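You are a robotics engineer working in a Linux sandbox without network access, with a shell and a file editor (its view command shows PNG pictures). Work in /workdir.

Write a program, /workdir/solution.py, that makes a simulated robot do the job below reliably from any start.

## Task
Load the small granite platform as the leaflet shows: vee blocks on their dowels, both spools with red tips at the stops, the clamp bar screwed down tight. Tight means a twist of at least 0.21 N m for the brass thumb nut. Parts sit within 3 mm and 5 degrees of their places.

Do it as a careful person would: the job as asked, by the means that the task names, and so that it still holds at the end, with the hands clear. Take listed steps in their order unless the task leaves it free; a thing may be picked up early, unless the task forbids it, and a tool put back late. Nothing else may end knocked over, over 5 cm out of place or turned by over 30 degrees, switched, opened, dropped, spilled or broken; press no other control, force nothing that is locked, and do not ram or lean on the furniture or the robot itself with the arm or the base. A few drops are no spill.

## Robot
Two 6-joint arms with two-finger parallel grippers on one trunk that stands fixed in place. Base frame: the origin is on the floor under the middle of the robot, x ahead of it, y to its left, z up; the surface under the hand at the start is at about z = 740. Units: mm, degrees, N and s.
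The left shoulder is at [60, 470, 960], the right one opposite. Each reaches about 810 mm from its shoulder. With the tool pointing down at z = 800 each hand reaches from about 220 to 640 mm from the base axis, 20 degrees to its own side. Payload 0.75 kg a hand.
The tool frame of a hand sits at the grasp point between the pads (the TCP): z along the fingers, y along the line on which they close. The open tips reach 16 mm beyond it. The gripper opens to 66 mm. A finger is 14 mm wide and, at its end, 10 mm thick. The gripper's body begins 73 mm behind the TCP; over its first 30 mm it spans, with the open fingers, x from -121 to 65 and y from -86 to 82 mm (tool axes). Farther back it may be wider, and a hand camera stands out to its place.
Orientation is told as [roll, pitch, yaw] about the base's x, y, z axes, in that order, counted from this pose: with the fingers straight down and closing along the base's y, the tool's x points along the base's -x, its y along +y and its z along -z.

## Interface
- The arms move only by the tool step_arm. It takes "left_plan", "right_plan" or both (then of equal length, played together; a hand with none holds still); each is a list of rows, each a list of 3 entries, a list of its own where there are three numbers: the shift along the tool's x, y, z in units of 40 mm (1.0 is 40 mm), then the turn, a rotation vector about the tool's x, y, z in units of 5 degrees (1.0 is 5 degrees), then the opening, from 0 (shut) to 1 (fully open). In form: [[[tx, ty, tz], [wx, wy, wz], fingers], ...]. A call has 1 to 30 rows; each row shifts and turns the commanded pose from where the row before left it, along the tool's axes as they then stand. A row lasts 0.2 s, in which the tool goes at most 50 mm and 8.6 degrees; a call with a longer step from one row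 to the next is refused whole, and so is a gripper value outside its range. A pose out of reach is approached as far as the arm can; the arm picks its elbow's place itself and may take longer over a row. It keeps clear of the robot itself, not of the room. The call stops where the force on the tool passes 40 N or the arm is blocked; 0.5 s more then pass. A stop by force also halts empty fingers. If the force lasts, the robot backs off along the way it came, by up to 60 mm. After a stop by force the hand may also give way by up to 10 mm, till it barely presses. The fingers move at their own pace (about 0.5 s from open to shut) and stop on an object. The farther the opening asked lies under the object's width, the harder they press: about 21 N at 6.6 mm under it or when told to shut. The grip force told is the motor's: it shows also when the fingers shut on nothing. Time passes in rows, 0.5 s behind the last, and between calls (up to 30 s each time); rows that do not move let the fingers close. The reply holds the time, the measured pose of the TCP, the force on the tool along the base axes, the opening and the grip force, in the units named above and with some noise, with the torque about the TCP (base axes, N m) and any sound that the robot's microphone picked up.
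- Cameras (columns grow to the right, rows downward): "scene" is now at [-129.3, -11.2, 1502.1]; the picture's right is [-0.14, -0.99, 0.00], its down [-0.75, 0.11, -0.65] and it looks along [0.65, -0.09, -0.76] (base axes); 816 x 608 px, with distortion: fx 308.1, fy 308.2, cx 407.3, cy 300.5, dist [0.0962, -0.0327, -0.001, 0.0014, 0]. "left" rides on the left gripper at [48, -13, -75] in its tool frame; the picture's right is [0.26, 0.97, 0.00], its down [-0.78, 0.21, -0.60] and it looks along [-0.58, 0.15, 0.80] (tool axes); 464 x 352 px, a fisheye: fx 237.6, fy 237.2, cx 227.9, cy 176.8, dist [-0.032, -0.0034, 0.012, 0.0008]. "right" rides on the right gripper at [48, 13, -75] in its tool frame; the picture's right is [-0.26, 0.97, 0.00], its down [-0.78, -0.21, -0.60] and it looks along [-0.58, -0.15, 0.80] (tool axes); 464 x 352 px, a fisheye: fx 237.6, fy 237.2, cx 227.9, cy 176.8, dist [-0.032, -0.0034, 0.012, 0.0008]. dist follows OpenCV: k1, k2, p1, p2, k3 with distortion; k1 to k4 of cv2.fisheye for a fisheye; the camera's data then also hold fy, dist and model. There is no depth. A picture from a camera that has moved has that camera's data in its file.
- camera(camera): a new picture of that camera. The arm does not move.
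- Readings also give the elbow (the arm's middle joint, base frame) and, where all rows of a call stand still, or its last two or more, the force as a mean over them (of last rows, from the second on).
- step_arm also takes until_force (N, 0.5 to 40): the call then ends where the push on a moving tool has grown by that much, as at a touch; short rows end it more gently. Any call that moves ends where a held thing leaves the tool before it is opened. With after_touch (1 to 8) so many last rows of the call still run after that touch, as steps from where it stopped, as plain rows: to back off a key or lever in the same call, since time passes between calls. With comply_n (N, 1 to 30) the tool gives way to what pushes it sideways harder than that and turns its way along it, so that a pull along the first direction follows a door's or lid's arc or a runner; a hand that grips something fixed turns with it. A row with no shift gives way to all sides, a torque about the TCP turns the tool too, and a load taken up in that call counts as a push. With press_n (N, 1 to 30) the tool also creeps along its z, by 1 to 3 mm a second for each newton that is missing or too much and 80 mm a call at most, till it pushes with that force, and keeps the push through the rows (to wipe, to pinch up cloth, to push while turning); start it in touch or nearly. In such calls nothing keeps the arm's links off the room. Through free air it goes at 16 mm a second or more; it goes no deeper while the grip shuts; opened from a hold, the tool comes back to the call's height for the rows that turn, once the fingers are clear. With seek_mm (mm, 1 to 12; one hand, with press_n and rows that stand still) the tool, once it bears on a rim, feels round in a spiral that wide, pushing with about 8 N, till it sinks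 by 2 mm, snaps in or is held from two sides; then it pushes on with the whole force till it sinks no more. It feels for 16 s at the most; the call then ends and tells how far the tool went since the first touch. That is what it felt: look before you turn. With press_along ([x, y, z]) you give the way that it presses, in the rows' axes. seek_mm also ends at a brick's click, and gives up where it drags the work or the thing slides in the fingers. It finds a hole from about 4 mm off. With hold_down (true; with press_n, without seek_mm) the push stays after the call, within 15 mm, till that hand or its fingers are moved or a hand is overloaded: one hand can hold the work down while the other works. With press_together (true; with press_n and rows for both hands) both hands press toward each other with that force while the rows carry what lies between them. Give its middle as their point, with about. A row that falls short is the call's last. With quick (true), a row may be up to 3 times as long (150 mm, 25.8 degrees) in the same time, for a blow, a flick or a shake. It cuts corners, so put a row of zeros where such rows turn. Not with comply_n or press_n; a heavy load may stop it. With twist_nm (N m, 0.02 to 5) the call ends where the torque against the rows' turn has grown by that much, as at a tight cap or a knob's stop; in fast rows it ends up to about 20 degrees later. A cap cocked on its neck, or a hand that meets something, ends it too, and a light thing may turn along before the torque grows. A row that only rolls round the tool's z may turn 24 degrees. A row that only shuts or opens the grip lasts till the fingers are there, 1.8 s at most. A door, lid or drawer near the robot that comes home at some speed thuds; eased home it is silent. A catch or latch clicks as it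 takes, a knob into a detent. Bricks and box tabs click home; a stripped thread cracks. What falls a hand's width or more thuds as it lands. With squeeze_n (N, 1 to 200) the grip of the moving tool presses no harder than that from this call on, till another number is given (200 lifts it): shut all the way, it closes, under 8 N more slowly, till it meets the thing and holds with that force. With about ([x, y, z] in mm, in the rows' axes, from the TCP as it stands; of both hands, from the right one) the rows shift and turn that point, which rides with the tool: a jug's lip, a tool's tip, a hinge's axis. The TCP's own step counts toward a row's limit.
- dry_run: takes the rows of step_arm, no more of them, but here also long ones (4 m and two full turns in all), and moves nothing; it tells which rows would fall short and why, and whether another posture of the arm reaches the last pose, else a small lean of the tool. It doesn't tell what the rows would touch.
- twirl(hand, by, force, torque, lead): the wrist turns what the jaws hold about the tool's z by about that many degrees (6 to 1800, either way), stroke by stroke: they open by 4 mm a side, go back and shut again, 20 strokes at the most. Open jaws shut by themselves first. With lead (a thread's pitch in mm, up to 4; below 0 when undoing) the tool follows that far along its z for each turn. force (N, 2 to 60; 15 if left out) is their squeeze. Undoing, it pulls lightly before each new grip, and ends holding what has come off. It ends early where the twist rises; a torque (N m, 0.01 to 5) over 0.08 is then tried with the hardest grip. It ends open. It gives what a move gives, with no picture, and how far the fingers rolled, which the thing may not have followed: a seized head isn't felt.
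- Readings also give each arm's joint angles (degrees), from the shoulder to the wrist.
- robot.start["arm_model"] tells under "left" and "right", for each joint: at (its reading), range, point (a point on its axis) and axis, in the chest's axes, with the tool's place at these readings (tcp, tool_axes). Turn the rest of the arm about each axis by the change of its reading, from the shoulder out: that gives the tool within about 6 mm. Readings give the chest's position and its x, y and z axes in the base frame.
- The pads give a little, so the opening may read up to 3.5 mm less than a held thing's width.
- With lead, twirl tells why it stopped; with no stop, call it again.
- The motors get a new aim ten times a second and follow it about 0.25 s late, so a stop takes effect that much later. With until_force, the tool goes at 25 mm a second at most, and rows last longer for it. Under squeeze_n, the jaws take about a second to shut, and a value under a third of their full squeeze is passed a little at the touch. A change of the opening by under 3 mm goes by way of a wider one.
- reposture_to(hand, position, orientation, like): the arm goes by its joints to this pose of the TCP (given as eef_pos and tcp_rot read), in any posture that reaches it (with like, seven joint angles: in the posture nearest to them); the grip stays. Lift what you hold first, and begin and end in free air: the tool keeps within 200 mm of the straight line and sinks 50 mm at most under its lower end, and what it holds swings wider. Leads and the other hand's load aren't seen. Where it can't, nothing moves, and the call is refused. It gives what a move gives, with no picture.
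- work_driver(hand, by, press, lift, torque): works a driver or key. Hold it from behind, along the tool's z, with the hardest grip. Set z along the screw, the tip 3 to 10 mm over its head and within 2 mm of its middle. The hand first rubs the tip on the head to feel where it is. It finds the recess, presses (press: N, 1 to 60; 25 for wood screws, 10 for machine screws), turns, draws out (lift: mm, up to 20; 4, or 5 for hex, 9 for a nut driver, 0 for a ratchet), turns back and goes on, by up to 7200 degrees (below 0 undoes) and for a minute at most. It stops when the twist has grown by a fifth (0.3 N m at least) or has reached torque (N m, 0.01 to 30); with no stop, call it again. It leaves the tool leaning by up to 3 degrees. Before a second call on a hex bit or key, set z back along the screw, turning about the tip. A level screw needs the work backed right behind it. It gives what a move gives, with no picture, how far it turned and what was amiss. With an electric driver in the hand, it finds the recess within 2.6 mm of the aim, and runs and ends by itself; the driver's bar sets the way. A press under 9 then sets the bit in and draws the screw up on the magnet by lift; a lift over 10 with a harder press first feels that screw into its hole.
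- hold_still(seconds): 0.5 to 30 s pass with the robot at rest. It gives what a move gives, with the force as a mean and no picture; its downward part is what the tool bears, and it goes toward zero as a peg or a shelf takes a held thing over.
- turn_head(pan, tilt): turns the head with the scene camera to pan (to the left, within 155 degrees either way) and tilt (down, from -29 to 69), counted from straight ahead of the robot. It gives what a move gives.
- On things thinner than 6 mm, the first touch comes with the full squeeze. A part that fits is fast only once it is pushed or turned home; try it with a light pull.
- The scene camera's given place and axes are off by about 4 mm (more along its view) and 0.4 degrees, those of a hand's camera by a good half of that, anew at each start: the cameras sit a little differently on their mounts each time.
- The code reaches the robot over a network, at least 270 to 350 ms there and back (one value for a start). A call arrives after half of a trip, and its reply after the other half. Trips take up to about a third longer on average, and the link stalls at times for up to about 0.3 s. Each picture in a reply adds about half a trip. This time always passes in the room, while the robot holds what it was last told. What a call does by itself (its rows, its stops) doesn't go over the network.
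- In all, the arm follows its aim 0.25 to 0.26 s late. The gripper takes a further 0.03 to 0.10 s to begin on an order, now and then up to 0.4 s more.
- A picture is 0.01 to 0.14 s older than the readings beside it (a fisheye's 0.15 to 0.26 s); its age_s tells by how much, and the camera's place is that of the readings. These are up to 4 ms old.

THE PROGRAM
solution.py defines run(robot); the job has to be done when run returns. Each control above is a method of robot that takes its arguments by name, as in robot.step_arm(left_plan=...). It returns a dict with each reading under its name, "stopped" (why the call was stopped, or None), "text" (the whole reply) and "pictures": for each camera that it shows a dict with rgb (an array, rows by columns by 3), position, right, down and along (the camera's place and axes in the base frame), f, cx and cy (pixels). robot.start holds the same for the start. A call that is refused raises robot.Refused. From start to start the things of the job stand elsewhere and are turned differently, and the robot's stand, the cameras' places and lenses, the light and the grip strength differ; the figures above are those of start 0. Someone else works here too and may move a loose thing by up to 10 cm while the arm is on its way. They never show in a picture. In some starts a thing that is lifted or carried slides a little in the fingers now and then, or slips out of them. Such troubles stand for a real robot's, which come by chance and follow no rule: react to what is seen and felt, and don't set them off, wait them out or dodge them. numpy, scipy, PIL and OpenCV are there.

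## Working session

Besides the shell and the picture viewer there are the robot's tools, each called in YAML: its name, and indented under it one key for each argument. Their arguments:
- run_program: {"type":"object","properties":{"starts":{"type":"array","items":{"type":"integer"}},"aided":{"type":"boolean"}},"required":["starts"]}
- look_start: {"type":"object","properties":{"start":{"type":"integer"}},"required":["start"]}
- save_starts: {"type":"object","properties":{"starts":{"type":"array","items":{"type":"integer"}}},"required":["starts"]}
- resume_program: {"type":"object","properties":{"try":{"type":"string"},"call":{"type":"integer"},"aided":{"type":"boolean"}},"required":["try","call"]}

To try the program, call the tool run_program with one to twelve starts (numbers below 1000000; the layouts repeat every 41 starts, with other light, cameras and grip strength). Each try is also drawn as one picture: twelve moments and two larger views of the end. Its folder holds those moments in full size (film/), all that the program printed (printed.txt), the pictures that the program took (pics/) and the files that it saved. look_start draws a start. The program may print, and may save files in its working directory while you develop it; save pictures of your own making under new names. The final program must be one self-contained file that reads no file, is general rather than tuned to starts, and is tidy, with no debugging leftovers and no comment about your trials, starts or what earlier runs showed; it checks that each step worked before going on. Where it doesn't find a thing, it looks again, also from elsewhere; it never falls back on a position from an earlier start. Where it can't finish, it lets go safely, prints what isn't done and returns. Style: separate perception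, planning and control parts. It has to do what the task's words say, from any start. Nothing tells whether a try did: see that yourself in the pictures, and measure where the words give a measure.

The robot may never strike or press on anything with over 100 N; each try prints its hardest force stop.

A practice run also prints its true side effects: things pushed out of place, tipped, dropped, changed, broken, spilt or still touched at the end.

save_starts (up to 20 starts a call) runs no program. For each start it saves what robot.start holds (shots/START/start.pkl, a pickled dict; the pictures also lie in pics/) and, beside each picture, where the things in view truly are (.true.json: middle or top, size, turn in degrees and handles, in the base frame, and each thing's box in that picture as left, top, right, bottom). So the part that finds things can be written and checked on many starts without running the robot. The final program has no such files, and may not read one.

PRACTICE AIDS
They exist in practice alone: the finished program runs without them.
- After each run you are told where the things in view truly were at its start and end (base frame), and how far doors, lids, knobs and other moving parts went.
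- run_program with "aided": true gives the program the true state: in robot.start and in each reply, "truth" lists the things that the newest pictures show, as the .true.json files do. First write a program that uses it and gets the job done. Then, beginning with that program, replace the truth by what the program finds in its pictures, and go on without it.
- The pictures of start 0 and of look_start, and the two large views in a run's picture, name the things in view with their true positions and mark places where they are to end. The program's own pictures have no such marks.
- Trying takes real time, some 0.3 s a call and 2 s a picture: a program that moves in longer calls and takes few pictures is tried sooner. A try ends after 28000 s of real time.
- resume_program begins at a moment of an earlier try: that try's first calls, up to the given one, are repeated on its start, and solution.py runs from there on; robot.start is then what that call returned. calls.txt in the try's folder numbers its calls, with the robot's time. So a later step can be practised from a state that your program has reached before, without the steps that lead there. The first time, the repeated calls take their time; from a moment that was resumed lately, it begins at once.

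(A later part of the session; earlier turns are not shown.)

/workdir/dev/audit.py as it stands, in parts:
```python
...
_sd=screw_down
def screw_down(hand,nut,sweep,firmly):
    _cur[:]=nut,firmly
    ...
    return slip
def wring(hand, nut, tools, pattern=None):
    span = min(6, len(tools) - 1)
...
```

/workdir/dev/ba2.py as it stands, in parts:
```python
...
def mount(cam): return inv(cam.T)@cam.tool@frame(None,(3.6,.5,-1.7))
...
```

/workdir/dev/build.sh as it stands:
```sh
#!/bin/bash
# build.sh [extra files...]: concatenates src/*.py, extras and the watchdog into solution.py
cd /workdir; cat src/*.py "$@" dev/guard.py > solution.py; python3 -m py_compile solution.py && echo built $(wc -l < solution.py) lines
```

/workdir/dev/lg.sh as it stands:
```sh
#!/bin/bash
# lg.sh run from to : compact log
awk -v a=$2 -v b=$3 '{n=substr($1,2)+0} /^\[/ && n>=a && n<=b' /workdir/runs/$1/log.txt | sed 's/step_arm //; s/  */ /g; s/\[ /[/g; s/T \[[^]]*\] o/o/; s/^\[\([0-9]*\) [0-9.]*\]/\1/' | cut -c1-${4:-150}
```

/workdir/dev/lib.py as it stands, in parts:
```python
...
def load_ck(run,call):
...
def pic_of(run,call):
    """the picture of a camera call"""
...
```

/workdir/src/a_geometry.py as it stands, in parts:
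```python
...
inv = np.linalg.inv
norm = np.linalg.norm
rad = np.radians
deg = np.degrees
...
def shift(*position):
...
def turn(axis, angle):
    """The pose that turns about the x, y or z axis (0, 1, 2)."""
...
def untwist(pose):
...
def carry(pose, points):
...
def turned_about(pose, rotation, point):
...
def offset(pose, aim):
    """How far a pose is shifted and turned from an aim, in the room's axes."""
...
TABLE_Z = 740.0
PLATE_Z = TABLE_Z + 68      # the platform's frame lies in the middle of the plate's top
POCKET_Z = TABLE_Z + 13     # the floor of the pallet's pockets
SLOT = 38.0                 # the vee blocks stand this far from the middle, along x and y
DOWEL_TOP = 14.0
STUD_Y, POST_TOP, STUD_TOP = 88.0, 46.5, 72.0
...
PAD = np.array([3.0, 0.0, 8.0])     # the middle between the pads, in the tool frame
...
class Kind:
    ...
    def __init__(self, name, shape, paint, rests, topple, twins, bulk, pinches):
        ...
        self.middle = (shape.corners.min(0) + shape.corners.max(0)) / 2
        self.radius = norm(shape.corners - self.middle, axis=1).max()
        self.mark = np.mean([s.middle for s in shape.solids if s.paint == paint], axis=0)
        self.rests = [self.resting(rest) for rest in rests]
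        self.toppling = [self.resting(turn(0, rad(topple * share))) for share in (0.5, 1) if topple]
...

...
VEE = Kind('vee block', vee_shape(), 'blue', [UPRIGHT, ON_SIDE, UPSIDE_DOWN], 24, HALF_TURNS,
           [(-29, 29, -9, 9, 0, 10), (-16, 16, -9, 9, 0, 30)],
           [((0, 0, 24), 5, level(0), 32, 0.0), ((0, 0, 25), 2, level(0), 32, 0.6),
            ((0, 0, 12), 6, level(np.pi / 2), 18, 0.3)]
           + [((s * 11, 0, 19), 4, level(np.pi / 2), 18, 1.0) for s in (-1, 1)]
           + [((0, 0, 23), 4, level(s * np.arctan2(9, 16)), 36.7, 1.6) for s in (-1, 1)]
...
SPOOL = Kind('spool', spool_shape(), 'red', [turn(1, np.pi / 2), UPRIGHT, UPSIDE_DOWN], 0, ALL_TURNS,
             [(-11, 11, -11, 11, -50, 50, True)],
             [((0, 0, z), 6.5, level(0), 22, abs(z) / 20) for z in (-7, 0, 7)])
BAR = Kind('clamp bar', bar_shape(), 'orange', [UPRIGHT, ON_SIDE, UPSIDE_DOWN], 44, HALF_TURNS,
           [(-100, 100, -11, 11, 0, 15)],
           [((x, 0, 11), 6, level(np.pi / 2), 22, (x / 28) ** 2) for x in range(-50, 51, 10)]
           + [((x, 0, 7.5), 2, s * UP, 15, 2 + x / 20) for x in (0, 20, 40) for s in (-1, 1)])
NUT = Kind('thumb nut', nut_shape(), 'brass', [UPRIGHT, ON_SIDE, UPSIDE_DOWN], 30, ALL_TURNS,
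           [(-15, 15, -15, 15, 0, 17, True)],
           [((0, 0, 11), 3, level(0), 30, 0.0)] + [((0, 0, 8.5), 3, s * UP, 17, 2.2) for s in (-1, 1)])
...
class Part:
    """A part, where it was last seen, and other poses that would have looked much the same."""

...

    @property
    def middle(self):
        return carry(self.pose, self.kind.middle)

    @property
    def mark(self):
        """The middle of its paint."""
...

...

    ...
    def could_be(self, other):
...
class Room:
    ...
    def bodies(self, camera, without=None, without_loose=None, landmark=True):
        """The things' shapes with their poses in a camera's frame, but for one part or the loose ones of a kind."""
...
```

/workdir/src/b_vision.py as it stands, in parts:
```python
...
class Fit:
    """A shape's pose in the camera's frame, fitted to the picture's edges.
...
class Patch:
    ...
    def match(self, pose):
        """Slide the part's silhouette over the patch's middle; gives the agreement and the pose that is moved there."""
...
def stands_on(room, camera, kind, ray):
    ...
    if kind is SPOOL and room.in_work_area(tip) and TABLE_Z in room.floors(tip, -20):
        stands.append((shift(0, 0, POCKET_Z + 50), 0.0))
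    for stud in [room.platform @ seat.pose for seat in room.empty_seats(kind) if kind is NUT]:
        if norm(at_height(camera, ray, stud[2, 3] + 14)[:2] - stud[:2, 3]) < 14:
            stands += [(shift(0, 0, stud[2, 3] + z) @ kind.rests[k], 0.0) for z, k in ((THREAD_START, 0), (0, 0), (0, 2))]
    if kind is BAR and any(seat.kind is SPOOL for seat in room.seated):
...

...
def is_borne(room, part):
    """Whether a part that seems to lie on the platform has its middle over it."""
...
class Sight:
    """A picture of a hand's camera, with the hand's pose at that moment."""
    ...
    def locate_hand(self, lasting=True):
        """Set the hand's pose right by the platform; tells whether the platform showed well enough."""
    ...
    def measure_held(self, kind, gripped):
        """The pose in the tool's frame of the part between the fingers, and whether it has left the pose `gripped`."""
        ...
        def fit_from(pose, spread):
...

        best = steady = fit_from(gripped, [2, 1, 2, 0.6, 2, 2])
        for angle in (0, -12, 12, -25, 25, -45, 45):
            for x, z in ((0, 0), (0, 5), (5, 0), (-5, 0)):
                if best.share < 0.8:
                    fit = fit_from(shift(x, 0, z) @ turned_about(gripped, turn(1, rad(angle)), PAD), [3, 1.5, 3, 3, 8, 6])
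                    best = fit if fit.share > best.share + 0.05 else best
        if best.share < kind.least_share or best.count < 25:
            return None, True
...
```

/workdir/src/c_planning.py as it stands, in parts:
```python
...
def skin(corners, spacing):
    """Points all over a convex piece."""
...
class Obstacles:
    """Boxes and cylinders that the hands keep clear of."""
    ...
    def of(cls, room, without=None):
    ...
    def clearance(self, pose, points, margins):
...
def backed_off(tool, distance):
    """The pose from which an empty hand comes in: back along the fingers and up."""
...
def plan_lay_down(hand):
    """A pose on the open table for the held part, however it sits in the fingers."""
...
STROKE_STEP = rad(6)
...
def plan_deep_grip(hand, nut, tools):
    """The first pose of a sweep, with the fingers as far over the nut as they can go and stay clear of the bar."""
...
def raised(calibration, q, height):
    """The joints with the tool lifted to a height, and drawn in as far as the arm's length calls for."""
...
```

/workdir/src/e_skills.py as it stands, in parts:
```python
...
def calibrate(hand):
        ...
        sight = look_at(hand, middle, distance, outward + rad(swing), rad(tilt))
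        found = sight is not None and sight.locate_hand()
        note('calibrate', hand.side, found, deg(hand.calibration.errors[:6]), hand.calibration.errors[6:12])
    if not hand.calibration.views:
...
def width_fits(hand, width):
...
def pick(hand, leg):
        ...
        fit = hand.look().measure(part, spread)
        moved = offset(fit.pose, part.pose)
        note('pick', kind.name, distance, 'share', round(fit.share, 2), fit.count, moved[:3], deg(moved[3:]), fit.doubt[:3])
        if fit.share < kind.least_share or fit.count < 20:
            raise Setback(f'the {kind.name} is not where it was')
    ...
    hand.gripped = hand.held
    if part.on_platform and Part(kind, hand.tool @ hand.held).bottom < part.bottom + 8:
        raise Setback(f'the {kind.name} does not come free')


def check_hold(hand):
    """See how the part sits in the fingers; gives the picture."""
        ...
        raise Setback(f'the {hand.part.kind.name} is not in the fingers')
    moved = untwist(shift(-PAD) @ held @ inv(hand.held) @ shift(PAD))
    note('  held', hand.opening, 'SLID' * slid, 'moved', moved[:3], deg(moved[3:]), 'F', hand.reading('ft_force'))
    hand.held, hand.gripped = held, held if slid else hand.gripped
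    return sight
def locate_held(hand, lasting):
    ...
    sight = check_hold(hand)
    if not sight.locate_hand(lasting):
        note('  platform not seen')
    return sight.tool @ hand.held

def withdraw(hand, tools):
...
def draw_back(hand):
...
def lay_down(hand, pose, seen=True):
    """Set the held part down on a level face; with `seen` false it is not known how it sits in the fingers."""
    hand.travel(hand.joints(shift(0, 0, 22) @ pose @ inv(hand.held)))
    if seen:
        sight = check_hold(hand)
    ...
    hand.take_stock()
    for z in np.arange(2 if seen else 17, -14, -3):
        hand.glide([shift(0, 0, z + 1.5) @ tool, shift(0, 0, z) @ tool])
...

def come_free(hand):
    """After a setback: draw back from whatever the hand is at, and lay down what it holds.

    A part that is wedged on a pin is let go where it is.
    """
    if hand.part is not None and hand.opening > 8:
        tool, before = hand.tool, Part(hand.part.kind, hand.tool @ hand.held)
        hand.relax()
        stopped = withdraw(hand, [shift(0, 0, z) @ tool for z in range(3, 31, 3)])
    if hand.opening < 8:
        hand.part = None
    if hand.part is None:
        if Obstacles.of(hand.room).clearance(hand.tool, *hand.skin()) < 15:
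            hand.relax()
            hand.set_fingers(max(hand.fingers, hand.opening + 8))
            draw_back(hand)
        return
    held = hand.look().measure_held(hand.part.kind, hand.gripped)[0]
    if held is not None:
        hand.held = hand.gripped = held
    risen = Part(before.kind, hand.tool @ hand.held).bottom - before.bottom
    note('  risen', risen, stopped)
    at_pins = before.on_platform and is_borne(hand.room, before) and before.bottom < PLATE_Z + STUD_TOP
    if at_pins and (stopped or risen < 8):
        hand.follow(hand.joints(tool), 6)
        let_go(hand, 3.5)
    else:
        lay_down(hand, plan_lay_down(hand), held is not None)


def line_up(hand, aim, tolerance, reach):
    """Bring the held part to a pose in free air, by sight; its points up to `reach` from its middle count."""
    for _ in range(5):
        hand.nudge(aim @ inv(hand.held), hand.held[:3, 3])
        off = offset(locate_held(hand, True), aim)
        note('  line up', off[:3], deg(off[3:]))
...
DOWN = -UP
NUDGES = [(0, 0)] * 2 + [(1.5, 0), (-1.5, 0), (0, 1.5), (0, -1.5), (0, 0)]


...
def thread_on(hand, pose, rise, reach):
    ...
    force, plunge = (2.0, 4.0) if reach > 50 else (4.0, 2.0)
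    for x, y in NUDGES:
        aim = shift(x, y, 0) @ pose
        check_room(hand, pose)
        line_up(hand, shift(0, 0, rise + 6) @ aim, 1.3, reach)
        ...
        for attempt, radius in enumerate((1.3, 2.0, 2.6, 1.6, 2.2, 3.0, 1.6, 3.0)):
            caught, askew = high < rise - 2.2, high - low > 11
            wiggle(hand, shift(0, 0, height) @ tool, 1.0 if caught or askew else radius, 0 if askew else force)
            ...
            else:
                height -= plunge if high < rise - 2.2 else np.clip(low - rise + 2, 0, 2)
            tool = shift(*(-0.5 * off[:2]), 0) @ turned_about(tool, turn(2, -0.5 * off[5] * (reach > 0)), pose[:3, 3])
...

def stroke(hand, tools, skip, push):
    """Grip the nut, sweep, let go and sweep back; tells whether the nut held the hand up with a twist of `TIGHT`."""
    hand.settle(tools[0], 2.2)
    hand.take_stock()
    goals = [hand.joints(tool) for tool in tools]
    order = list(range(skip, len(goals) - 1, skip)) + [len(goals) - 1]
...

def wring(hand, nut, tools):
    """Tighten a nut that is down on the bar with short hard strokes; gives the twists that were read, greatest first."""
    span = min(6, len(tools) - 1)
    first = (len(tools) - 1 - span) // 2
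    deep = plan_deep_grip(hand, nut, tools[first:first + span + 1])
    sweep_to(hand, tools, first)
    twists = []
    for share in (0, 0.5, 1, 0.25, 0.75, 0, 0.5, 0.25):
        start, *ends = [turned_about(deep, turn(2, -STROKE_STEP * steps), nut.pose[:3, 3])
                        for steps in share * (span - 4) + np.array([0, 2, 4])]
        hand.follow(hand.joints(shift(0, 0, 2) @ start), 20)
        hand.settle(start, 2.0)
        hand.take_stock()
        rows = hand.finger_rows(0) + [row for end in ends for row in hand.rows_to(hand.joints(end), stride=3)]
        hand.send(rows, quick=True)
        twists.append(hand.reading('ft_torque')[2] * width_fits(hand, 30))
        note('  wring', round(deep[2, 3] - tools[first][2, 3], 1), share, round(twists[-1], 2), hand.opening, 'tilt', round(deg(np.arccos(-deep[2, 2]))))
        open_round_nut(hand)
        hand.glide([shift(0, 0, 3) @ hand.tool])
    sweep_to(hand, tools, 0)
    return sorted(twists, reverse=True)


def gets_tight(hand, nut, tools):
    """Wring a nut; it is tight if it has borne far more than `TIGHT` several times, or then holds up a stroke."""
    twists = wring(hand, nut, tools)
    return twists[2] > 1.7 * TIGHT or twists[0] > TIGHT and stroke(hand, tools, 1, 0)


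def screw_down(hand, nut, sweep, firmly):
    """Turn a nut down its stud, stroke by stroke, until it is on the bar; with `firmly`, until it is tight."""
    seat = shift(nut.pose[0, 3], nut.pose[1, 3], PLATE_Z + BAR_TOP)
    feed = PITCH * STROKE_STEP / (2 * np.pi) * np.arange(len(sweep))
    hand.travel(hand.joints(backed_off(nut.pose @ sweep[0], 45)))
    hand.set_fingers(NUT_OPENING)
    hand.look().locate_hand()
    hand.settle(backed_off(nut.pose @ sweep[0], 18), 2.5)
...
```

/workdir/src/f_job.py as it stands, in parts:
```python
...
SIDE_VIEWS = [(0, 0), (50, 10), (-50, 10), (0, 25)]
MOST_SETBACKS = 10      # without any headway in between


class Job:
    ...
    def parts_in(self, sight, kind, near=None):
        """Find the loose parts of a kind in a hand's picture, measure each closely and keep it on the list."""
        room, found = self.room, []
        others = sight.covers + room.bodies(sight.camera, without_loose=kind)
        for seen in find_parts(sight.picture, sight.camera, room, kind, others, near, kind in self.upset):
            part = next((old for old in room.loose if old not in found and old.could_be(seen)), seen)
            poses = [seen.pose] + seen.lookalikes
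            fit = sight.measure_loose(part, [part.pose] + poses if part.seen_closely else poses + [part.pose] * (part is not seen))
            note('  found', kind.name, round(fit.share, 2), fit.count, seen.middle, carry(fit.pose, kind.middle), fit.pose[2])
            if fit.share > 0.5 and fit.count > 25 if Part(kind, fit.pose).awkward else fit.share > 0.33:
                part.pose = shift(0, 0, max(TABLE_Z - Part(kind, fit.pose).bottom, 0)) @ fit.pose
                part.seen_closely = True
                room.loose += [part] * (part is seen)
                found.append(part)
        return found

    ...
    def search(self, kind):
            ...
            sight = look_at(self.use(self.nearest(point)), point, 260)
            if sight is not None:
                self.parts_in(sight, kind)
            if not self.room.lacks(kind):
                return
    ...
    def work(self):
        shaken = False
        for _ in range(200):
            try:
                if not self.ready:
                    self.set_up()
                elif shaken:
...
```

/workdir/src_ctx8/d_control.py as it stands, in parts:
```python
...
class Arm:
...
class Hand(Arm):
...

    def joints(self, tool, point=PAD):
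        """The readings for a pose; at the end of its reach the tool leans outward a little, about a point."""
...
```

```bash
cd /workdir && grep "TRUE.*vee" runs/029_start62/log.txt | grep "823" | tail -4; dev/lg.sh 029_start62 163 403 200 | grep -A0 "seen\|TRUE.*vee.* 83[0-9]\]" | cut -c1-100 | awk '/TRUE/{t=$0} /seen/{print $0 " | " t}' | sed 's/{name: blue vee block, centre://' | head -70
```

```text
[69 145.4]         TRUE {name: blue vee block, centre: [533, -2, 823], yaw: 90, tilt: 0}
[128 263.4]         TRUE {name: blue vee block, centre: [533, -78, 823], yaw: 90, tilt: 0}
[156 328.4]         TRUE {name: blue vee block, centre: [457, -2, 823], yaw: -90, tilt: 0}
[497 1277.2]         TRUE {name: blue vee block, centre: [457, -78, 823], yaw: 90, tilt: 0}
190 seen [-0.7 -1. 12.7] [0.4 0.1 0.1] [11. -13.2 -3.1] | 189 TRUE  [456, -78, 836], yaw: 92, tilt: 1}
192 seen [-0.9 -0.6 12.5] [1.2 -0.1 -0.3] [7.1 -10.4 -3. ] | 191 TRUE  [456, -78, 836], yaw: 91, tilt: 2}
194 seen [-0.9 -1.1 12.4] [1.1 0. -0.3] [12.1 -13.2 -0.9] | 193 TRUE  [456, -79, 836], yaw: 91, tilt: 2}
204 seen [-0.6 -1.5 12.2] [-0.1 -0.1 -0.9] [11.2 -11.6 0.7] | 204 TRUE  [457, -78, 835], yaw: 91, tilt: 2}
206 seen [-0.6 -1. 12.4] [-0.1 -0.8 -0.6] [13. -15.9 -0.9] | 204 TRUE  [457, -78, 835], yaw: 91, tilt: 2}
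208 seen [-0.7 -0.1 13.2] [0.2 -0.2 0.6] [9.8 -10.8 -1.1] | 207 TRUE  [456, -77, 836], yaw: 92, tilt: 1}
214 seen [0.7 -0.8 13.9] [-0.4 0.1 -0.3] [8.7 -10.2 -0.2] | 213 TRUE  [459, -78, 837], yaw: 91, tilt: 1}
216 seen [1.1 -0.9 14. ] [0.1 0.4 0.2] [11.7 -11.5 -1.4] | 215 TRUE  [460, -78, 837], yaw: 92, tilt: 1}
218 seen [1. -0.5 14.1] [0. -0.2 0.1] [8.6 -8.7 0. ] | 217 TRUE  [460, -78, 837], yaw: 92, tilt: 2}
228 seen [0.1 -0.2 13.7] [0.2 0.1 0.2] [9.8 -14.6 -2.7] | 227 TRUE  [456, -77, 837], yaw: 92, tilt: 1}
230 seen [-0.2 -0.8 13.3] [0.2 0.2 -0.1] [10. -11. -1.6] | 229 TRUE  [455, -78, 837], yaw: 92, tilt: 1}
232 seen [-0.3 -0.5 13.7] [0.4 -0. 0.1] [7.4 -9.3 -2.1] | 232 TRUE  [455, -78, 837], yaw: 91, tilt: 1}
238 seen [-0.1 0.5 14.2] [0.1 0.2 0.3] [-2. 1.6 -2.5] | 237 TRUE  [457, -75, 837], yaw: 92, tilt: 1}
240 seen [0.6 -0.2 14.1] [0. -0.3 0.3] [11.9 -12.9 0. ] | 240 TRUE  [457, -75, 837], yaw: 92, tilt: 2}
242 seen [-0.9 -2. 12.8] [0. -0. -0.3] [12. -13.8 -1.6] | 241 TRUE  [456, -78, 836], yaw: 91, tilt: 1}
250 seen [-0.8 -0.1 13. ] [0.7 0.2 0. ] [-0.6 -0.2 -4. ] | 249 TRUE  [456, -79, 836], yaw: 92, tilt: 2}
252 seen [1.1 -1.9 14.2] [0.6 0.1 0.1] [9.9 -10.5 -2.5] | 251 TRUE  [458, -81, 837], yaw: 92, tilt: 2}
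254 seen [-0.5 0.2 11.9] [0.5 -0.4 -0.8] [8.3 -9.3 1.1] | 253 TRUE  [457, -78, 835], yaw: 91, tilt: 2}
262 seen [0.6 -1.2 14. ] [0.1 -0.1 0.3] [10.5 -11.7 -2.5] | 262 TRUE  [458, -78, 837], yaw: 92, tilt: 2}
264 seen [1.4 -1. 14. ] [-0.2 -0.2 -0.3] [11.2 -12.9 -0.3] | 262 TRUE  [458, -78, 837], yaw: 92, tilt: 2}
266 seen [-0.8 -0.5 12.9] [0.1 -0.5 -0. ] [12.2 -14.1 -0.6] | 265 TRUE  [456, -78, 836], yaw: 92, tilt: 2}
314 seen [-0.3 -1.2 12. ] [0.3 -0.9 -0.3] [16.2 -19.1 -3.3] | 313 TRUE  [457, -78, 835], yaw: 91, tilt: 2}
316 seen [-1.7 -0.7 13.2] [0.4 0.2 0.2] [11.5 -12.1 -0.1] | 315 TRUE  [455, -78, 837], yaw: 92, tilt: 1}
318 seen [0.5 0.5 14.2] [0.4 0.2 0.1] [1.6 -2.5 -0.4] | 317 TRUE  [458, -76, 838], yaw: 91, tilt: 1}
324 seen [-0.2 -1.1 11.8] [0.5 -0.2 -0.4] [12.9 -16.2 -2. ] | 323 TRUE  [457, -78, 835], yaw: 91, tilt: 1}
326 seen [-1.4 0. 14.1] [0.1 0.3 -0.2] [9.1 -8.7 -1.4] | 325 TRUE  [456, -77, 837], yaw: 91, tilt: 1}
328 seen [-0.6 -1. 12.5] [0.2 -0.2 -0. ] [12. -14.1 -1.1] | 325 TRUE  [456, -77, 837], yaw: 91, tilt: 1}
342 seen [0.1 0.5 14.2] [0.6 0.2 0. ] [11.5 -11.3 -0.4] | 341 TRUE  [459, -77, 837], yaw: 91, tilt: 1}
344 seen [0.2 0.1 14.1] [0. 0. 0.1] [11.5 -12.2 0.2] | 341 TRUE  [459, -77, 837], yaw: 91, tilt: 1}
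346 seen [1. 0.1 14.1] [0.2 0. 0.4] [11.6 -12.6 0. ] | 346 TRUE  [459, -77, 837], yaw: 92, tilt: 1}
360 seen [-3.1 -2.8 14.2] [0.2 0.4 0.1] [10.3 -11.3 -0.1] | 359 TRUE  [452, -80, 837], yaw: 91, tilt: 1}
366 seen [-1.1 -2.3 13.4] [-0.2 -0. -0. ] [10.3 -12.5 -0.7] | 365 TRUE  [456, -78, 837], yaw: 91, tilt: 1}
368 seen [-1.5 -1.9 13.5] [0.1 -0.2 -0.2] [12.8 -14.3 -1.9] | 367 TRUE  [455, -77, 837], yaw: 91, tilt: 1}
370 seen [-0.9 -1.4 13.7] [-0. 0.3 0.3] [13.1 -16. -2. ] | 367 TRUE  [455, -77, 837], yaw: 91, tilt: 1}
380 seen [-0.4 0.2 11.8] [0.8 0.1 -0.4] [10.8 -11.1 -0.6] | 379 TRUE  [457, -79, 835], yaw: 91, tilt: 1}
382 seen [-0.5 0.3 12.2] [1.2 0. -0. ] [7.9 -7.8 0.1] | 381 TRUE  [457, -79, 835], yaw: 91, tilt: 2}
384 seen [-0.3 0.3 11.9] [0.9 -0.3 -0.3] [10.7 -11.2 0.2] | 381 TRUE  [457, -79, 835], yaw: 91, tilt: 2}
398 seen [1. -0.4 14.1] [0.4 0.4 0.3] [12.3 -12.3 -0.3] | 397 TRUE  [458, -77, 837], yaw: 92, tilt: 1}
400 seen [-0.6 -0.5 12. ] [1.1 0.1 -0.4] [15. -17.1 -1.9] | 399 TRUE  [457, -78, 835], yaw: 91, tilt: 1}
402 seen [-0.4 -0.8 12. ] [0.8 -0.2 -0.2] [12.9 -15.5 -1.5] | 399 TRUE  [457, -78, 835], yaw: 91, tilt: 1}
```

```bash
cd /workdir && cp -r src src_ctx9 && cat > /tmp/e1.py <<'EOF'
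import sys; sys.path.insert(0,'dev'); from ed import *
# --- long slides
sub(V,"""        best = steady = fit_from(gripped, [2, 1, 2, 0.6, 2, 2])
        for angle in (0, -12, 12, -25, 25, -45, 45):
            for x, z in ((0, 0), (0, 5), (5, 0), (-5, 0)):
                if best.share < 0.8:
                    fit = fit_from(shift(x, 0, z) @ turned_about(gripped, turn(1, rad(angle)), PAD), [3, 1.5, 3, 3, 8, 6])
                    best = fit if fit.share > best.share + 0.05 else best
""","""        slips = [(shift(x, 0, z) @ turned_about(gripped, turn(1, rad(angle)), PAD), 0.05)
                 for angle in (0, -12, 12, -25, 25, -45, 45) for x, z in ((0, 0), (0, 5), (5, 0), (-5, 0))]
        slips += [(gripped @ shift(sign * distance * kind.lengthwise), 0.1)
                  for distance in np.arange(8, kind.radius - 4, 7)[:6] for sign in (-1, 1) if kind in (SPOOL, BAR)]
        best = steady = fit_from(gripped, [2, 1, 2, 0.6, 2, 2])
        for pose, handicap in slips:
            if best.share < 0.8:
                fit = fit_from(pose, [3, 1.5, 3, 3, 8, 6])
                best = fit if fit.share > best.share + handicap and fit.count >= 25 else best
""")
sub(G,"""        self.radius = norm(shape.corners - self.middle, axis=1).max()
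        self.mark =""","""        self.radius = norm(shape.corners - self.middle, axis=1).max()
        self.lengthwise = np.eye(3)[np.ptp(shape.corners, axis=0).argmax()]
        self.mark =""")
sub(G,"""POCKET_Z = TABLE_Z + 13     # the floor of the pallet's pockets
""","""POCKET_Z = TABLE_Z + 13     # the floor of the pallet's pockets
PALLET_Z = TABLE_Z + 35     # the pallet's top
""")
# --- spool upright on the table
sub(V,"""        stands.append((shift(0, 0, POCKET_Z + 50), 0.0))
""","""        stands.append((shift(0, 0, POCKET_Z + 50), 0.0))
        if room.pallet is None or (np.abs(carry(inv(room.pallet), tip)[:2]) > [75, 35]).any():
            stands.append((shift(0, 0, TABLE_Z + 50), 0.04))
""")
# --- association after the fit
sub(J,"""            part = next((old for old in room.loose if old not in found and old.could_be(seen)), seen)
""","""            part = known_as(seen)
""")
sub(J,"""        room, found = self.room, []
        others = sight""","""        def known_as(part):
            return next((old for old in room.loose if old not in found and old.could_be(part)), part)

        room, found = self.room, []
        others = sight""")
sub(J,"""            if fit.share > 0.5 and fit.count > 25 if Part(kind, fit.pose).awkward else fit.share > 0.33:
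                part.pose = shift(0, 0, max(TABLE_Z - Part(kind, fit.pose).bottom, 0)) @ fit.pose
                part.seen_closely = True
                room.loose += [part] * (part is seen)
                found.append(part)
""","""            fitted = Part(kind, fit.pose)
            if fit.share > 0.5 and fit.count > 25 if fitted.awkward else fit.share > 0.33:
                part = known_as(fitted) if part is seen else part
                part.pose, part.seen_closely = shift(0, 0, max(TABLE_Z - fitted.bottom, 0)) @ fit.pose, True
                room.loose += [part] * (part not in room.loose)
                found.append(part)
""")
# --- coming free of the pocket
sub(S,"""    if part.on_platform and Part(kind, hand.tool @ hand.held).bottom < part.bottom + 8:
""","""    if is_in_pallet(hand) or part.on_platform and hand.load.bottom < part.bottom + 8:
""")
sub(S,"""def check_hold(hand):""","""def is_in_pallet(hand):
    \"\"\"Whether the held part is a spool whose foot has not left its pocket.\"\"\"
    return (hand.part.in_pocket and hand.part.bottom > TABLE_Z + 6 and hand.load.bottom < PALLET_Z - 1
            and norm(hand.load.middle[:2] - hand.part.middle[:2]) < 15)


def check_hold(hand):""")
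sub(C,"""    def joints(self, tool, point=PAD):""","""    @property
    def load(self):
        \"\"\"The held part where it now is.\"\"\"
        return Part(self.part.kind, self.tool @ self.held)

    def joints(self, tool, point=PAD):""")
cut(S,"def come_free","def line_up",'''def come_free(hand):
    """After a setback: draw back from whatever the hand is at, and lay down what it holds.

    A part that is wedged on a pin or in its pocket is let go where it is.
    """
    if hand.part is not None and hand.opening > 8:
        tool, before = hand.tool, hand.load
        hand.relax()
        stopped = withdraw(hand, [shift(0, 0, z) @ tool for z in range(3, 31, 3)])
    if hand.opening < 8:
        hand.part = None
    if hand.part is None:
        if Obstacles.of(hand.room).clearance(hand.tool, *hand.skin()) < 15:
            hand.relax()
            hand.set_fingers(max(hand.fingers, hand.opening + 8))
            draw_back(hand)
        return
    held = hand.look().measure_held(hand.part.kind, hand.gripped)[0]
    if held is not None:
        hand.held = hand.gripped = held
    note('  risen', hand.load.bottom - before.bottom, stopped)
    at_pins = before.on_platform and is_borne(hand.room, before) and before.bottom < PLATE_Z + STUD_TOP
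    if at_pins and (stopped or hand.load.bottom < before.bottom + 8):
        hand.follow(hand.joints(tool), 6)
        let_go(hand, 3.5)
    elif is_in_pallet(hand):
        hand.follow(hand.joints(shift(0, 0, POCKET_Z + 2 - hand.load.bottom) @ hand.tool), 4)
        let_go(hand, 6.5)
    else:
        if held is None:
            hand.follow(raised(hand.calibration, hand.q, min(hand.tool[2, 3] + 50, 960)), 10)
        lay_down(hand, plan_lay_down(hand), held is not None)


''')
sub(S,"""    hand.travel(hand.joints(shift(0, 0, 22) @ pose @ inv(hand.held)))
    if seen:""","""    hand.travel(hand.joints(shift(0, 0, 22 if seen else 46) @ pose @ inv(hand.held)))
    if seen:""")
sub(S,"np.arange(2 if seen else 17, -14, -3)","np.arange(2 if seen else 41, -14, -3)")
# --- nudges with a turn
sub(S,"""NUDGES = [(0, 0)] * 2 + [(1.5, 0), (-1.5, 0), (0, 1.5), (0, -1.5), (0, 0)]
""","""# Where the holes are sought, in turn: shifts along x and y, and a turn, in mm at the holes
NUDGES = [(0, 0, 0), (0, 0, 0), (0, 0, -0.7), (0, 0, 0.7), (1.5, 0, 0), (-1.5, 0, 0), (0, 1.5, 0), (0, -1.5, 0)]
""")
sub(S,"""    for x, y in NUDGES:
        aim = shift(x, y, 0) @ pose
""","""    for (x, y, swing), bite in zip(NUDGES, itertools.cycle((2.2, 1.4))):
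        aim = shift(x, y, 0) @ turned_about(pose, turn(2, swing / reach if reach else 0.0), pose[:3, 3])
""")
sub(S,"caught, askew = high < rise - 2.2, high - low > 11","caught, askew = high < rise - bite, high - low > 11")
sub(S,"height -= plunge if high < rise - 2.2 else","height -= plunge if high < rise - bite else")
# --- strokes
sub(S,"""def stroke(hand, tools, skip, push):
    \"\"\"Grip the nut, sweep, let go and sweep back; tells whether the nut held the hand up with a twist of `TIGHT`.\"\"\"
    hand.settle(tools[0], 2.2)
    hand.take_stock()
""","""def close_in(hand, tool, tolerance):
    \"\"\"Bring the open fingers round the nut; if they have ridden up, they are lined up before they go down.\"\"\"
    x, y, z = hand.tool[:3, :3] @ hand.miss(tool)[:3]
    if z < -6 and np.hypot(x, y) > 3:
        hand.settle(backed_off(tool, 18), 2.5)
    hand.settle(tool, tolerance)
    hand.take_stock()


def stroke(hand, tools, skip, push):
    \"\"\"Grip the nut, sweep, let go and sweep back; tells whether the nut held the hand up with a twist of `TIGHT`.\"\"\"
    close_in(hand, tools[0], 2.2)
""")
cut(S,"def wring","def screw_down",'''def wring(hand, nut, tools):
    """Tighten a nut that is down on the bar with hard strokes, slow and quick ones; gives the twists that were read."""
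    span = min(6, len(tools) - 1)
    first = (len(tools) - 1 - span) // 2
    deep = plan_deep_grip(hand, nut, tools[first:first + span + 1])
    upright = deep[2, 2] < -0.96        # the fingers would then roll off the nut in a long stroke
    slow, quick = np.arange(0, (3 if upright else span) + 0.1, 0.5), np.array([0, 2, 4])
    sweep_to(hand, tools, first)
    twists = []
    for steps, share in ((slow, 0), (slow, 1), (quick, 0.5), (quick, 1), (slow, 0.5), (quick, 0.75), (slow, 0),
                         (quick, 0.5), (slow, 1), (slow, 0.5)):
        start, *ends = [turned_about(deep, turn(2, -STROKE_STEP * step), nut.pose[:3, 3])
                        for step in steps + share * (span - steps[-1])]
        hand.follow(hand.joints(shift(0, 0, 2) @ start), 20)
        close_in(hand, start, 2.0)
        rows = hand.finger_rows(0) + [row for end in ends for row in hand.rows_to(hand.joints(end), stride=3)]
        hand.send(rows, quick=True)
        twists.append(hand.reading('ft_torque')[2] * width_fits(hand, 30))
        note('  wring', len(ends), share, round(twists[-1], 2), hand.opening, 'tilt', round(deg(np.arccos(-deep[2, 2]))))
        open_round_nut(hand)
        hand.glide([shift(0, 0, 3) @ hand.tool])
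    sweep_to(hand, tools, 0)
    return twists


def gets_tight(hand, nut, tools):
    """Wring a nut; it is tight if it has borne far more than `TIGHT` several times, or then holds up a stroke."""
    twists = []
    for _ in range(2):
        twists += wring(hand, nut, tools)
        if sum(value > 1.7 * TIGHT for value in twists) > 3:
            return True
    return max(twists) > TIGHT and stroke(hand, tools, 1, 0)


''')
# --- variables that only the trace used
sub(S,"""        moved = offset(fit.pose, part.pose)
        note('pick', kind.name, distance, 'share', round(fit.share, 2), fit.count, moved[:3], deg(moved[3:]), fit.doubt[:3])
""","""        note('pick', kind.name, distance, 'share', round(fit.share, 2), fit.count, offset(fit.pose, part.pose) * [1, 1, 1, 57, 57, 57], fit.doubt[:3])
""")
sub(S,"""    moved = untwist(shift(-PAD) @ held @ inv(hand.held) @ shift(PAD))
    note('  held', hand.opening, 'SLID' * slid, 'moved', moved[:3], deg(moved[3:]), 'F', hand.reading('ft_force'))
""","""    note('  held', hand.opening, 'SLID' * slid, 'moved', untwist(shift(-PAD) @ held @ inv(hand.held) @ shift(PAD)) * [1, 1, 1, 57, 57, 57], 'F', hand.reading('ft_force'))
""")
sub(S,"""    if not sight.locate_hand(lasting):
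        note('  platform not seen')
""","""    sight.locate_hand(lasting)
""")
sub(S,"""        found = sight is not None and sight.locate_hand()
        note('calibrate', hand.side, found, deg""","""        if sight is not None:
            sight.locate_hand()
        note('calibrate', hand.side, len(hand.calibration.views), deg""")
sub(J,"""MOST_SETBACKS = 10      # without any headway in between
""","""MOST_SETBACKS = 10      # without any headway in between
MOST_SECONDS = 3000
""")
sub(J,"""        for _ in range(200):
            try:""","""        for _ in range(200):
            if self.link.readings['clock'] > MOST_SECONDS:
                return
            try:""")
EOF
python3 /tmp/e1.py && dev/build.sh && grep -n "def load" src/*.py
```

```text
built 2547 lines
src/a_geometry.py:435:    def load(self, q):
src/d_control.py:148:    def load(self):
```

```bash
cd /workdir && for r in runs/029_*; do awk '/leg spool/{f=1} f&&/gripped/{g=1} g&&/TRUE.*spool,/{print FILENAME, $0; f=0; g=0}' $r/log.txt | sed 's/  */ /g' | cut -c1-140; done | grep "tilt: [0-5]}" | head -30
cat > dev/t37.py <<'EOF'
exec(open('/workdir/dev/lib.py').read())
import re
def latest_ck(run,call):
    cs=sorted(int(f.split('_')[-1][:-4]) for f in glob.glob(f'/workdir/runs/{run}/ck_*.pkl'))
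    return max(c for c in cs if c<=call)
for run in sys.argv[1:]:
    L=open(f'/workdir/runs/{run}/log.txt').read().split('\n')
    leg=None
    for l in L:
        m=re.match(r'\[(\d+) [\d.]+\] leg (spool|clamp bar) (\w+) (\d+) (\d+)',l)
        if m: leg=(SPOOL if m[2]=='spool' else BAR,m[3],int(m[4])*72+int(m[5])//5);n=0
        elif re.match(r'\[(\d+) [\d.]+\] leg',l): leg=None
        m=re.match(r'\[(\d+) [\d.]+\]\s+(held ([\d.]+)|SETBACK the spool is not in the fingers|risen)',l)
        if m and leg and (n<2 or not m[3]):
            n+=1;call=int(m[1]);job=load_ck(run,latest_ck(run,call));hand=[h for h in job.hands if h.side==leg[1]][0]
            room=job.room;room.loose=[p for p in room.loose if p.kind is not leg[0]]
            s=Sight(pic_of(run,call),hand.calibration,float(m[3] or 21.3)+2,room)
            g=inv(leg[0].grips[leg[2]]);t=time.time()
            held,slid=s.measure_held(leg[0],g)
            print(run,call,leg[0].name,leg[1],slid,None if held is None else untwist(inv(g)@held)*[1,1,1,57,57,57],round(time.time()-t,1))
EOF
python3 dev/t37.py 029_start41 029_start42 029_start50 029_start66 029_start70
```

```text
runs/029_start22/log.txt [155 342.8] TRUE {name: red-tipped spool, centre: [399, 11, 827], yaw: -56, tilt: 0}
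runs/029_start22/log.txt [207 468.2] TRUE {name: red-tipped spool, centre: [441, -44, 826], yaw: -54, tilt: 1}
runs/029_start24/log.txt [303 735.0] TRUE {name: red-tipped spool, centre: [402, -1, 827], yaw: -99, tilt: 1}
runs/029_start24/log.txt [355 877.3] TRUE {name: red-tipped spool, centre: [387, -73, 828], yaw: -99, tilt: 1}
runs/029_start41/log.txt [197 442.3] TRUE {name: red-tipped spool, centre: [346, -18, 826], yaw: -115, tilt: 1}
runs/029_start41/log.txt [251 568.3] TRUE {name: red-tipped spool, centre: [316, -84, 813], yaw: -119, tilt: 0}
runs/029_start42/log.txt [212 486.1] TRUE {name: red-tipped spool, centre: [387, 51, 803], yaw: -78, tilt: 0}
runs/029_start42/log.txt [267 624.8] TRUE {name: red-tipped spool, centre: [386, 50, 823], yaw: -79, tilt: 1}
runs/029_start50/log.txt [148 340.1] TRUE {name: red-tipped spool, centre: [414, 84, 827], yaw: -75, tilt: 2}
runs/029_start50/log.txt [202 474.8] TRUE {name: red-tipped spool, centre: [397, 152, 809], yaw: -72, tilt: 1}
runs/029_start51/log.txt [147 301.0] TRUE {name: red-tipped spool, centre: [341, 127, 829], yaw: -77, tilt: 1}
runs/029_start51/log.txt [202 436.2] TRUE {name: red-tipped spool, centre: [359, 60, 830], yaw: -76, tilt: 0}
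runs/029_start54/log.txt [161 406.4] TRUE {name: red-tipped spool, centre: [379, 65, 828], yaw: -87, tilt: 1}
runs/029_start54/log.txt [216 540.3] TRUE {name: red-tipped spool, centre: [383, -5, 828], yaw: -87, tilt: 0}
runs/029_start62/log.txt [515 1322.2] TRUE {name: red-tipped spool, centre: [280, -30, 828], yaw: -84, tilt: 1}
runs/029_start62/log.txt [569 1463.5] TRUE {name: red-tipped spool, centre: [286, -100, 832], yaw: -84, tilt: 0}
runs/029_start66/log.txt [265 668.4] TRUE {name: red-tipped spool, centre: [427, 119, 830], yaw: -86, tilt: 0}
runs/029_start66/log.txt [335 853.2] TRUE {name: red-tipped spool, centre: [435, 47, 828], yaw: -85, tilt: 1}
runs/029_start69/log.txt [234 559.7] TRUE {name: red-tipped spool, centre: [460, -25, 824], yaw: -102, tilt: 1}
runs/029_start69/log.txt [296 725.2] TRUE {name: red-tipped spool, centre: [445, -95, 826], yaw: -102, tilt: 1}
runs/029_start70/log.txt [153 375.6] TRUE {name: red-tipped spool, centre: [319, -37, 828], yaw: -69, tilt: 0}
runs/029_start70/log.txt [208 511.1] TRUE {name: red-tipped spool, centre: [293, 27, 826], yaw: -69, tilt: 1}
runs/029_start71/log.txt [176 365.6] TRUE {name: red-tipped spool, centre: [294, -26, 829], yaw: -76, tilt: 1}
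runs/029_start71/log.txt [228 487.1] TRUE {name: red-tipped spool, centre: [310, -95, 830], yaw: -76, tilt: 0}
029_start41 198 spool left False [-0.56 -1.1   0.17  0.7   0.57 -0.37] 4.2
029_start41 202 spool left False [-0.03 -0.42 -0.25  1.34 -0.11  0.09] 5.1
029_start41 221 spool left False [-0.04 -1.25 -0.91 -0.32  0.42  0.08] 3.5
029_start41 225 spool left False [ 0.01 -1.13 -1.01 -0.18  0.38  0.12] 4.5
029_start41 252 spool right True [ -0.77  -0.93 -15.99  -1.66   1.07   0.17] 4.1
029_start41 255 spool right True [ -0.07   0.65 -41.91  -0.19   0.04  -1.39] 4.1
029_start41 260 spool right True None 4.2
029_start41 264 spool right True None 3.9
029_start42 213 spool right False [ 0.12 -0.88  0.46 -2.08 -0.03  0.06] 5.5
029_start42 217 spool right False [-0.37  0.76 -0.11  0.25  0.38 -0.15] 4.7
029_start42 236 spool right False [ 0.05  0.19  0.37 -0.28 -0.12  0.01] 5.5
029_start42 241 spool right False [-0.05  0.65  0.43  0.14 -0.01 -0.  ] 7.1
029_start42 268 spool right False [ 0.04  1.45  0.08  0.42  0.01 -0.18] 5.9
029_start42 272 spool right False [-0.08  1.46 -0.17  0.39  0.14  0.03] 5.8
029_start42 291 spool right False [ 0.06 -1.11  0.63 -0.    0.05  0.08] 6.0
029_start42 296 spool right False [ 0.08 -0.8   0.6   0.38  0.11  0.07] 7.6
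029_start42 330 clamp bar right False [-1.33  0.05  2.03  0.16 -0.18  0.13] 0.1
029_start42 335 clamp bar right False [-1.85  0.34  2.1   0.3  -0.   -0.06] 0.2
029_start50 149 spool left True [ 1.88  9.12 -0.22 11.45 -2.06 -1.3 ] 7.2
029_start50 154 spool left False [ 0.04  1.32 -0.76  1.35  0.3  -0.41] 6.4
029_start50 174 spool left False [-0.03 -0.05 -0.29  0.03  0.23 -0.17] 6.2
029_start50 179 spool left False [-0.04 -0.13 -0.33 -0.13  0.08 -0.07] 8.2
029_start50 203 spool left True [ -0.82  -0.32 -19.95  -0.06   0.82   0.18] 7.1
029_start50 220 spool left False [ 0.04  0.33  1.12  0.68 -0.18 -0.46] 6.5
029_start50 224 spool left False [-0.14  0.16  0.9   0.35  0.09  0.08] 7.8
029_start50 249 clamp bar right False [ 0.51  0.08 -0.64 -0.09  0.46 -0.04] 0.1
029_start50 252 clamp bar right False [ 0.96 -0.11 -1.   -0.21  0.41 -0.05] 0.1
029_start50 272 clamp bar left False [ 1.5  -0.12 -1.13  0.01  0.36 -0.1 ] 0.1
029_start50 278 clamp bar left False [ 1.4  -0.11 -1.44 -0.02  0.09 -0.11] 0.2
029_start66 266 spool left False [-0.53 -0.38 -0.05  0.33 -0.32  0.39] 7.4
029_start66 285 spool left True [-0.22 -2.01 -0.98  1.61 -0.62  0.05] 6.1
029_start66 288 spool left False [ 0.08 -0.19 -1.73  0.05 -0.25 -0.1 ] 6.4
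029_start66 310 spool left False [ 0.18  2.3  -1.29  0.84 -0.12  0.01] 6.2
029_start66 314 spool left False [-0.01  2.8  -1.7   1.5  -0.03  0.12] 7.6
029_start66 336 spool left False [ 0.17  2.1  -1.51  0.2  -0.8  -0.49] 8.2
029_start66 340 spool left False [ 0.19  2.09 -1.64  0.49 -0.58 -0.14] 6.1
029_start66 358 spool left False [-0.08  0.79 -0.25  0.02  0.23 -0.02] 6.6
029_start66 362 spool left False [ 0.07  1.09 -0.17 -0.    0.09  0.04] 7.6
029_start66 394 clamp bar right False [ 0.45  0.17 -1.36  0.12  0.25  0.01] 0.1
029_start66 396 clamp bar right False [ 0.51  0.19 -1.29  0.08  0.3  -0.  ] 0.1
029_start66 415 clamp bar left False [ 1.35  0.   -0.74  0.42 -0.28  0.22] 0.1
029_start66 419 clamp bar left False [ 1.13 -0.06 -0.79  0.05 -0.07  0.32] 0.2
029_start70 154 spool right False [-0.03  0.34  0.73 -0.53 -0.14 -0.13] 4.9
029_start70 161 spool right False [ 0.08  0.65  0.54 -0.8  -0.08 -0.26] 4.9
029_start70 182 spool right False [ 0.05  2.95 -0.7   0.46  0.01  0.05] 5.9
029_start70 186 spool right False [ 0.07  3.17 -0.9   0.68 -0.04  0.11] 7.5
029_start70 209 spool right False [-0.1   0.66  1.78  0.53  0.71 -0.28] 6.4
029_start70 213 spool right False [-0.2   0.51  1.73  0.25  0.78 -0.44] 6.0
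029_start70 233 spool right False [-0.06 -0.51 -0.4   0.41 -0.19  0.04] 6.3
029_start70 237 spool right False [ 0.04  0.46 -1.54  0.71 -0.2   0.07] 7.4
029_start70 264 clamp bar right False [ 1.13  0.1   0.48 -0.27  0.29 -0.18] 0.1
029_start70 267 clamp bar right False [ 1.55  0.09  0.67 -0.35  0.54 -0.21] 0.2
```

```bash
cd /workdir && grep -h "real" runs/029_*/printed.txt runs/027_*/printed.txt | head -24; cat > dev/t38.py <<'EOF'
exec(open('/workdir/dev/lib.py').read())
import re
def latest_ck(run,call):
    cs=sorted(int(f.split('_')[-1][:-4]) for f in glob.glob(f'/workdir/runs/{run}/ck_*.pkl'))
    return max(c for c in cs if c<=call)
K={'spool':SPOOL,'clamp bar':BAR,'vee block':VEE,'thumb nut':NUT}
out={}
for run in sys.argv[1:]:
    L=open(f'/workdir/runs/{run}/log.txt').read().split('\n')
    leg=None
    for l in L:
        m=re.match(r'\[(\d+) [\d.]+\] leg (spool|clamp bar|vee block|thumb nut) (\w+) (\d+) (\d+)',l)
        if m: leg=(K[m[2]],m[3],int(m[4])*72+int(m[5])//5);n=0
        m=re.match(r'\[(\d+) [\d.]+\]\s+(held ([\d.]+)|SETBACK the spool is not in the fingers|risen)',l)
        if m and leg and (n<2 or not m[3]):
            n+=1;call=int(m[1]);job=load_ck(run,latest_ck(run,call));hand=[h for h in job.hands if h.side==leg[1]][0]
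            room=job.room;room.loose=[p for p in room.loose if p.kind is not leg[0]]
            s=Sight(pic_of(run,call),hand.calibration,float(m[3] or 21.3)+2,room)
            g=inv(leg[0].grips[leg[2]]);mount=s.calibration.mount;others=s.covers+room.bodies(s.camera)
            f=max((Fit(s.picture,leg[0].shape,mount@g,others,mount@shift(PAD),[2,1,2,.6,2,2],r,2.5) for r in((4,3,2),(12,8,5,3,2))),key=lambda f:f.share)
            out.setdefault(leg[0].name,[]).append((round(f.share,2),run[-2:],call))
for k,v in out.items():
    v.sort();print(k,len(v),v[:14],np.percentile([x[0] for x in v],[10,25,50,75,90]))
EOF
python3 dev/t38.py 029_start41 029_start42 029_start50 029_start66 029_start70 029_start22 029_start24 029_start51 029_start69 029_start71
```

```text
real 2994 cpu 239
real 1262 cpu 153
real 3272 cpu 329
real 2897 cpu 224
real 2593 cpu 198
real 2778 cpu 278
real 2563 cpu 253
real 2444 cpu 214
real 2143 cpu 215
real 2534 cpu 306
real 2948 cpu 251
real 2711 cpu 336
real 3500 cpu 368
real 2791 cpu 316
real 2042 cpu 209
real 2290 cpu 236
real 1922 cpu 264
real 2183 cpu 261
real 2323 cpu 299
real 2187 cpu 214
vee block 111 [(0.42, '69', 71), (0.55, '50', 59), (0.63, '24', 131), (0.65, '22', 65), (0.65, '70', 118), (0.67, '69', 55), (0.68, '50', 63), (0.69, '66', 93), (0.69, '69', 59), (0.7, '24', 59), (0.7, '69', 152), (0.71, '66', 236), (0.72, '42', 184), (0.73, '69', 156)] [0.71 0.81 0.88 0.96 0.98]
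spool 80 [(0.04, '41', 264), (0.06, '41', 260), (0.16, '41', 252), (0.19, '41', 255), (0.3, '50', 203), (0.52, '70', 154), (0.53, '51', 226), (0.54, '70', 209), (0.55, '69', 297), (0.56, '24', 356), (0.56, '66', 285), (0.56, '69', 235), (0.57, '24', 304), (0.57, '51', 172)] [0.55 0.62 0.68 0.73 0.75]
clamp bar 24 [(0.8, '24', 408), (0.81, '24', 411), (0.82, '69', 346), (0.84, '42', 330), (0.84, '66', 419), (0.86, '22', 291), (0.87, '69', 351), (0.89, '50', 278), (0.91, '66', 415), (0.92, '42', 335), (0.92, '50', 272), (0.93, '22', 287), (0.99, '51', 259), (0.99, '71', 281)] [0.83 0.87 0.96 1.   1.  ]
thumb nut 44 [(0.59, '71', 411), (0.61, '51', 323), (0.71, '69', 540), (0.72, '69', 390), (0.75, '66', 450), (0.79, '66', 473), (0.8, '22', 344), (0.8, '51', 302), (0.81, '24', 452), (0.81, '70', 407), (0.82, '66', 469), (0.82, '66', 496), (0.82, '69', 545), (0.83, '42', 366)] [0.76 0.82 0.9  0.94 0.96]
```

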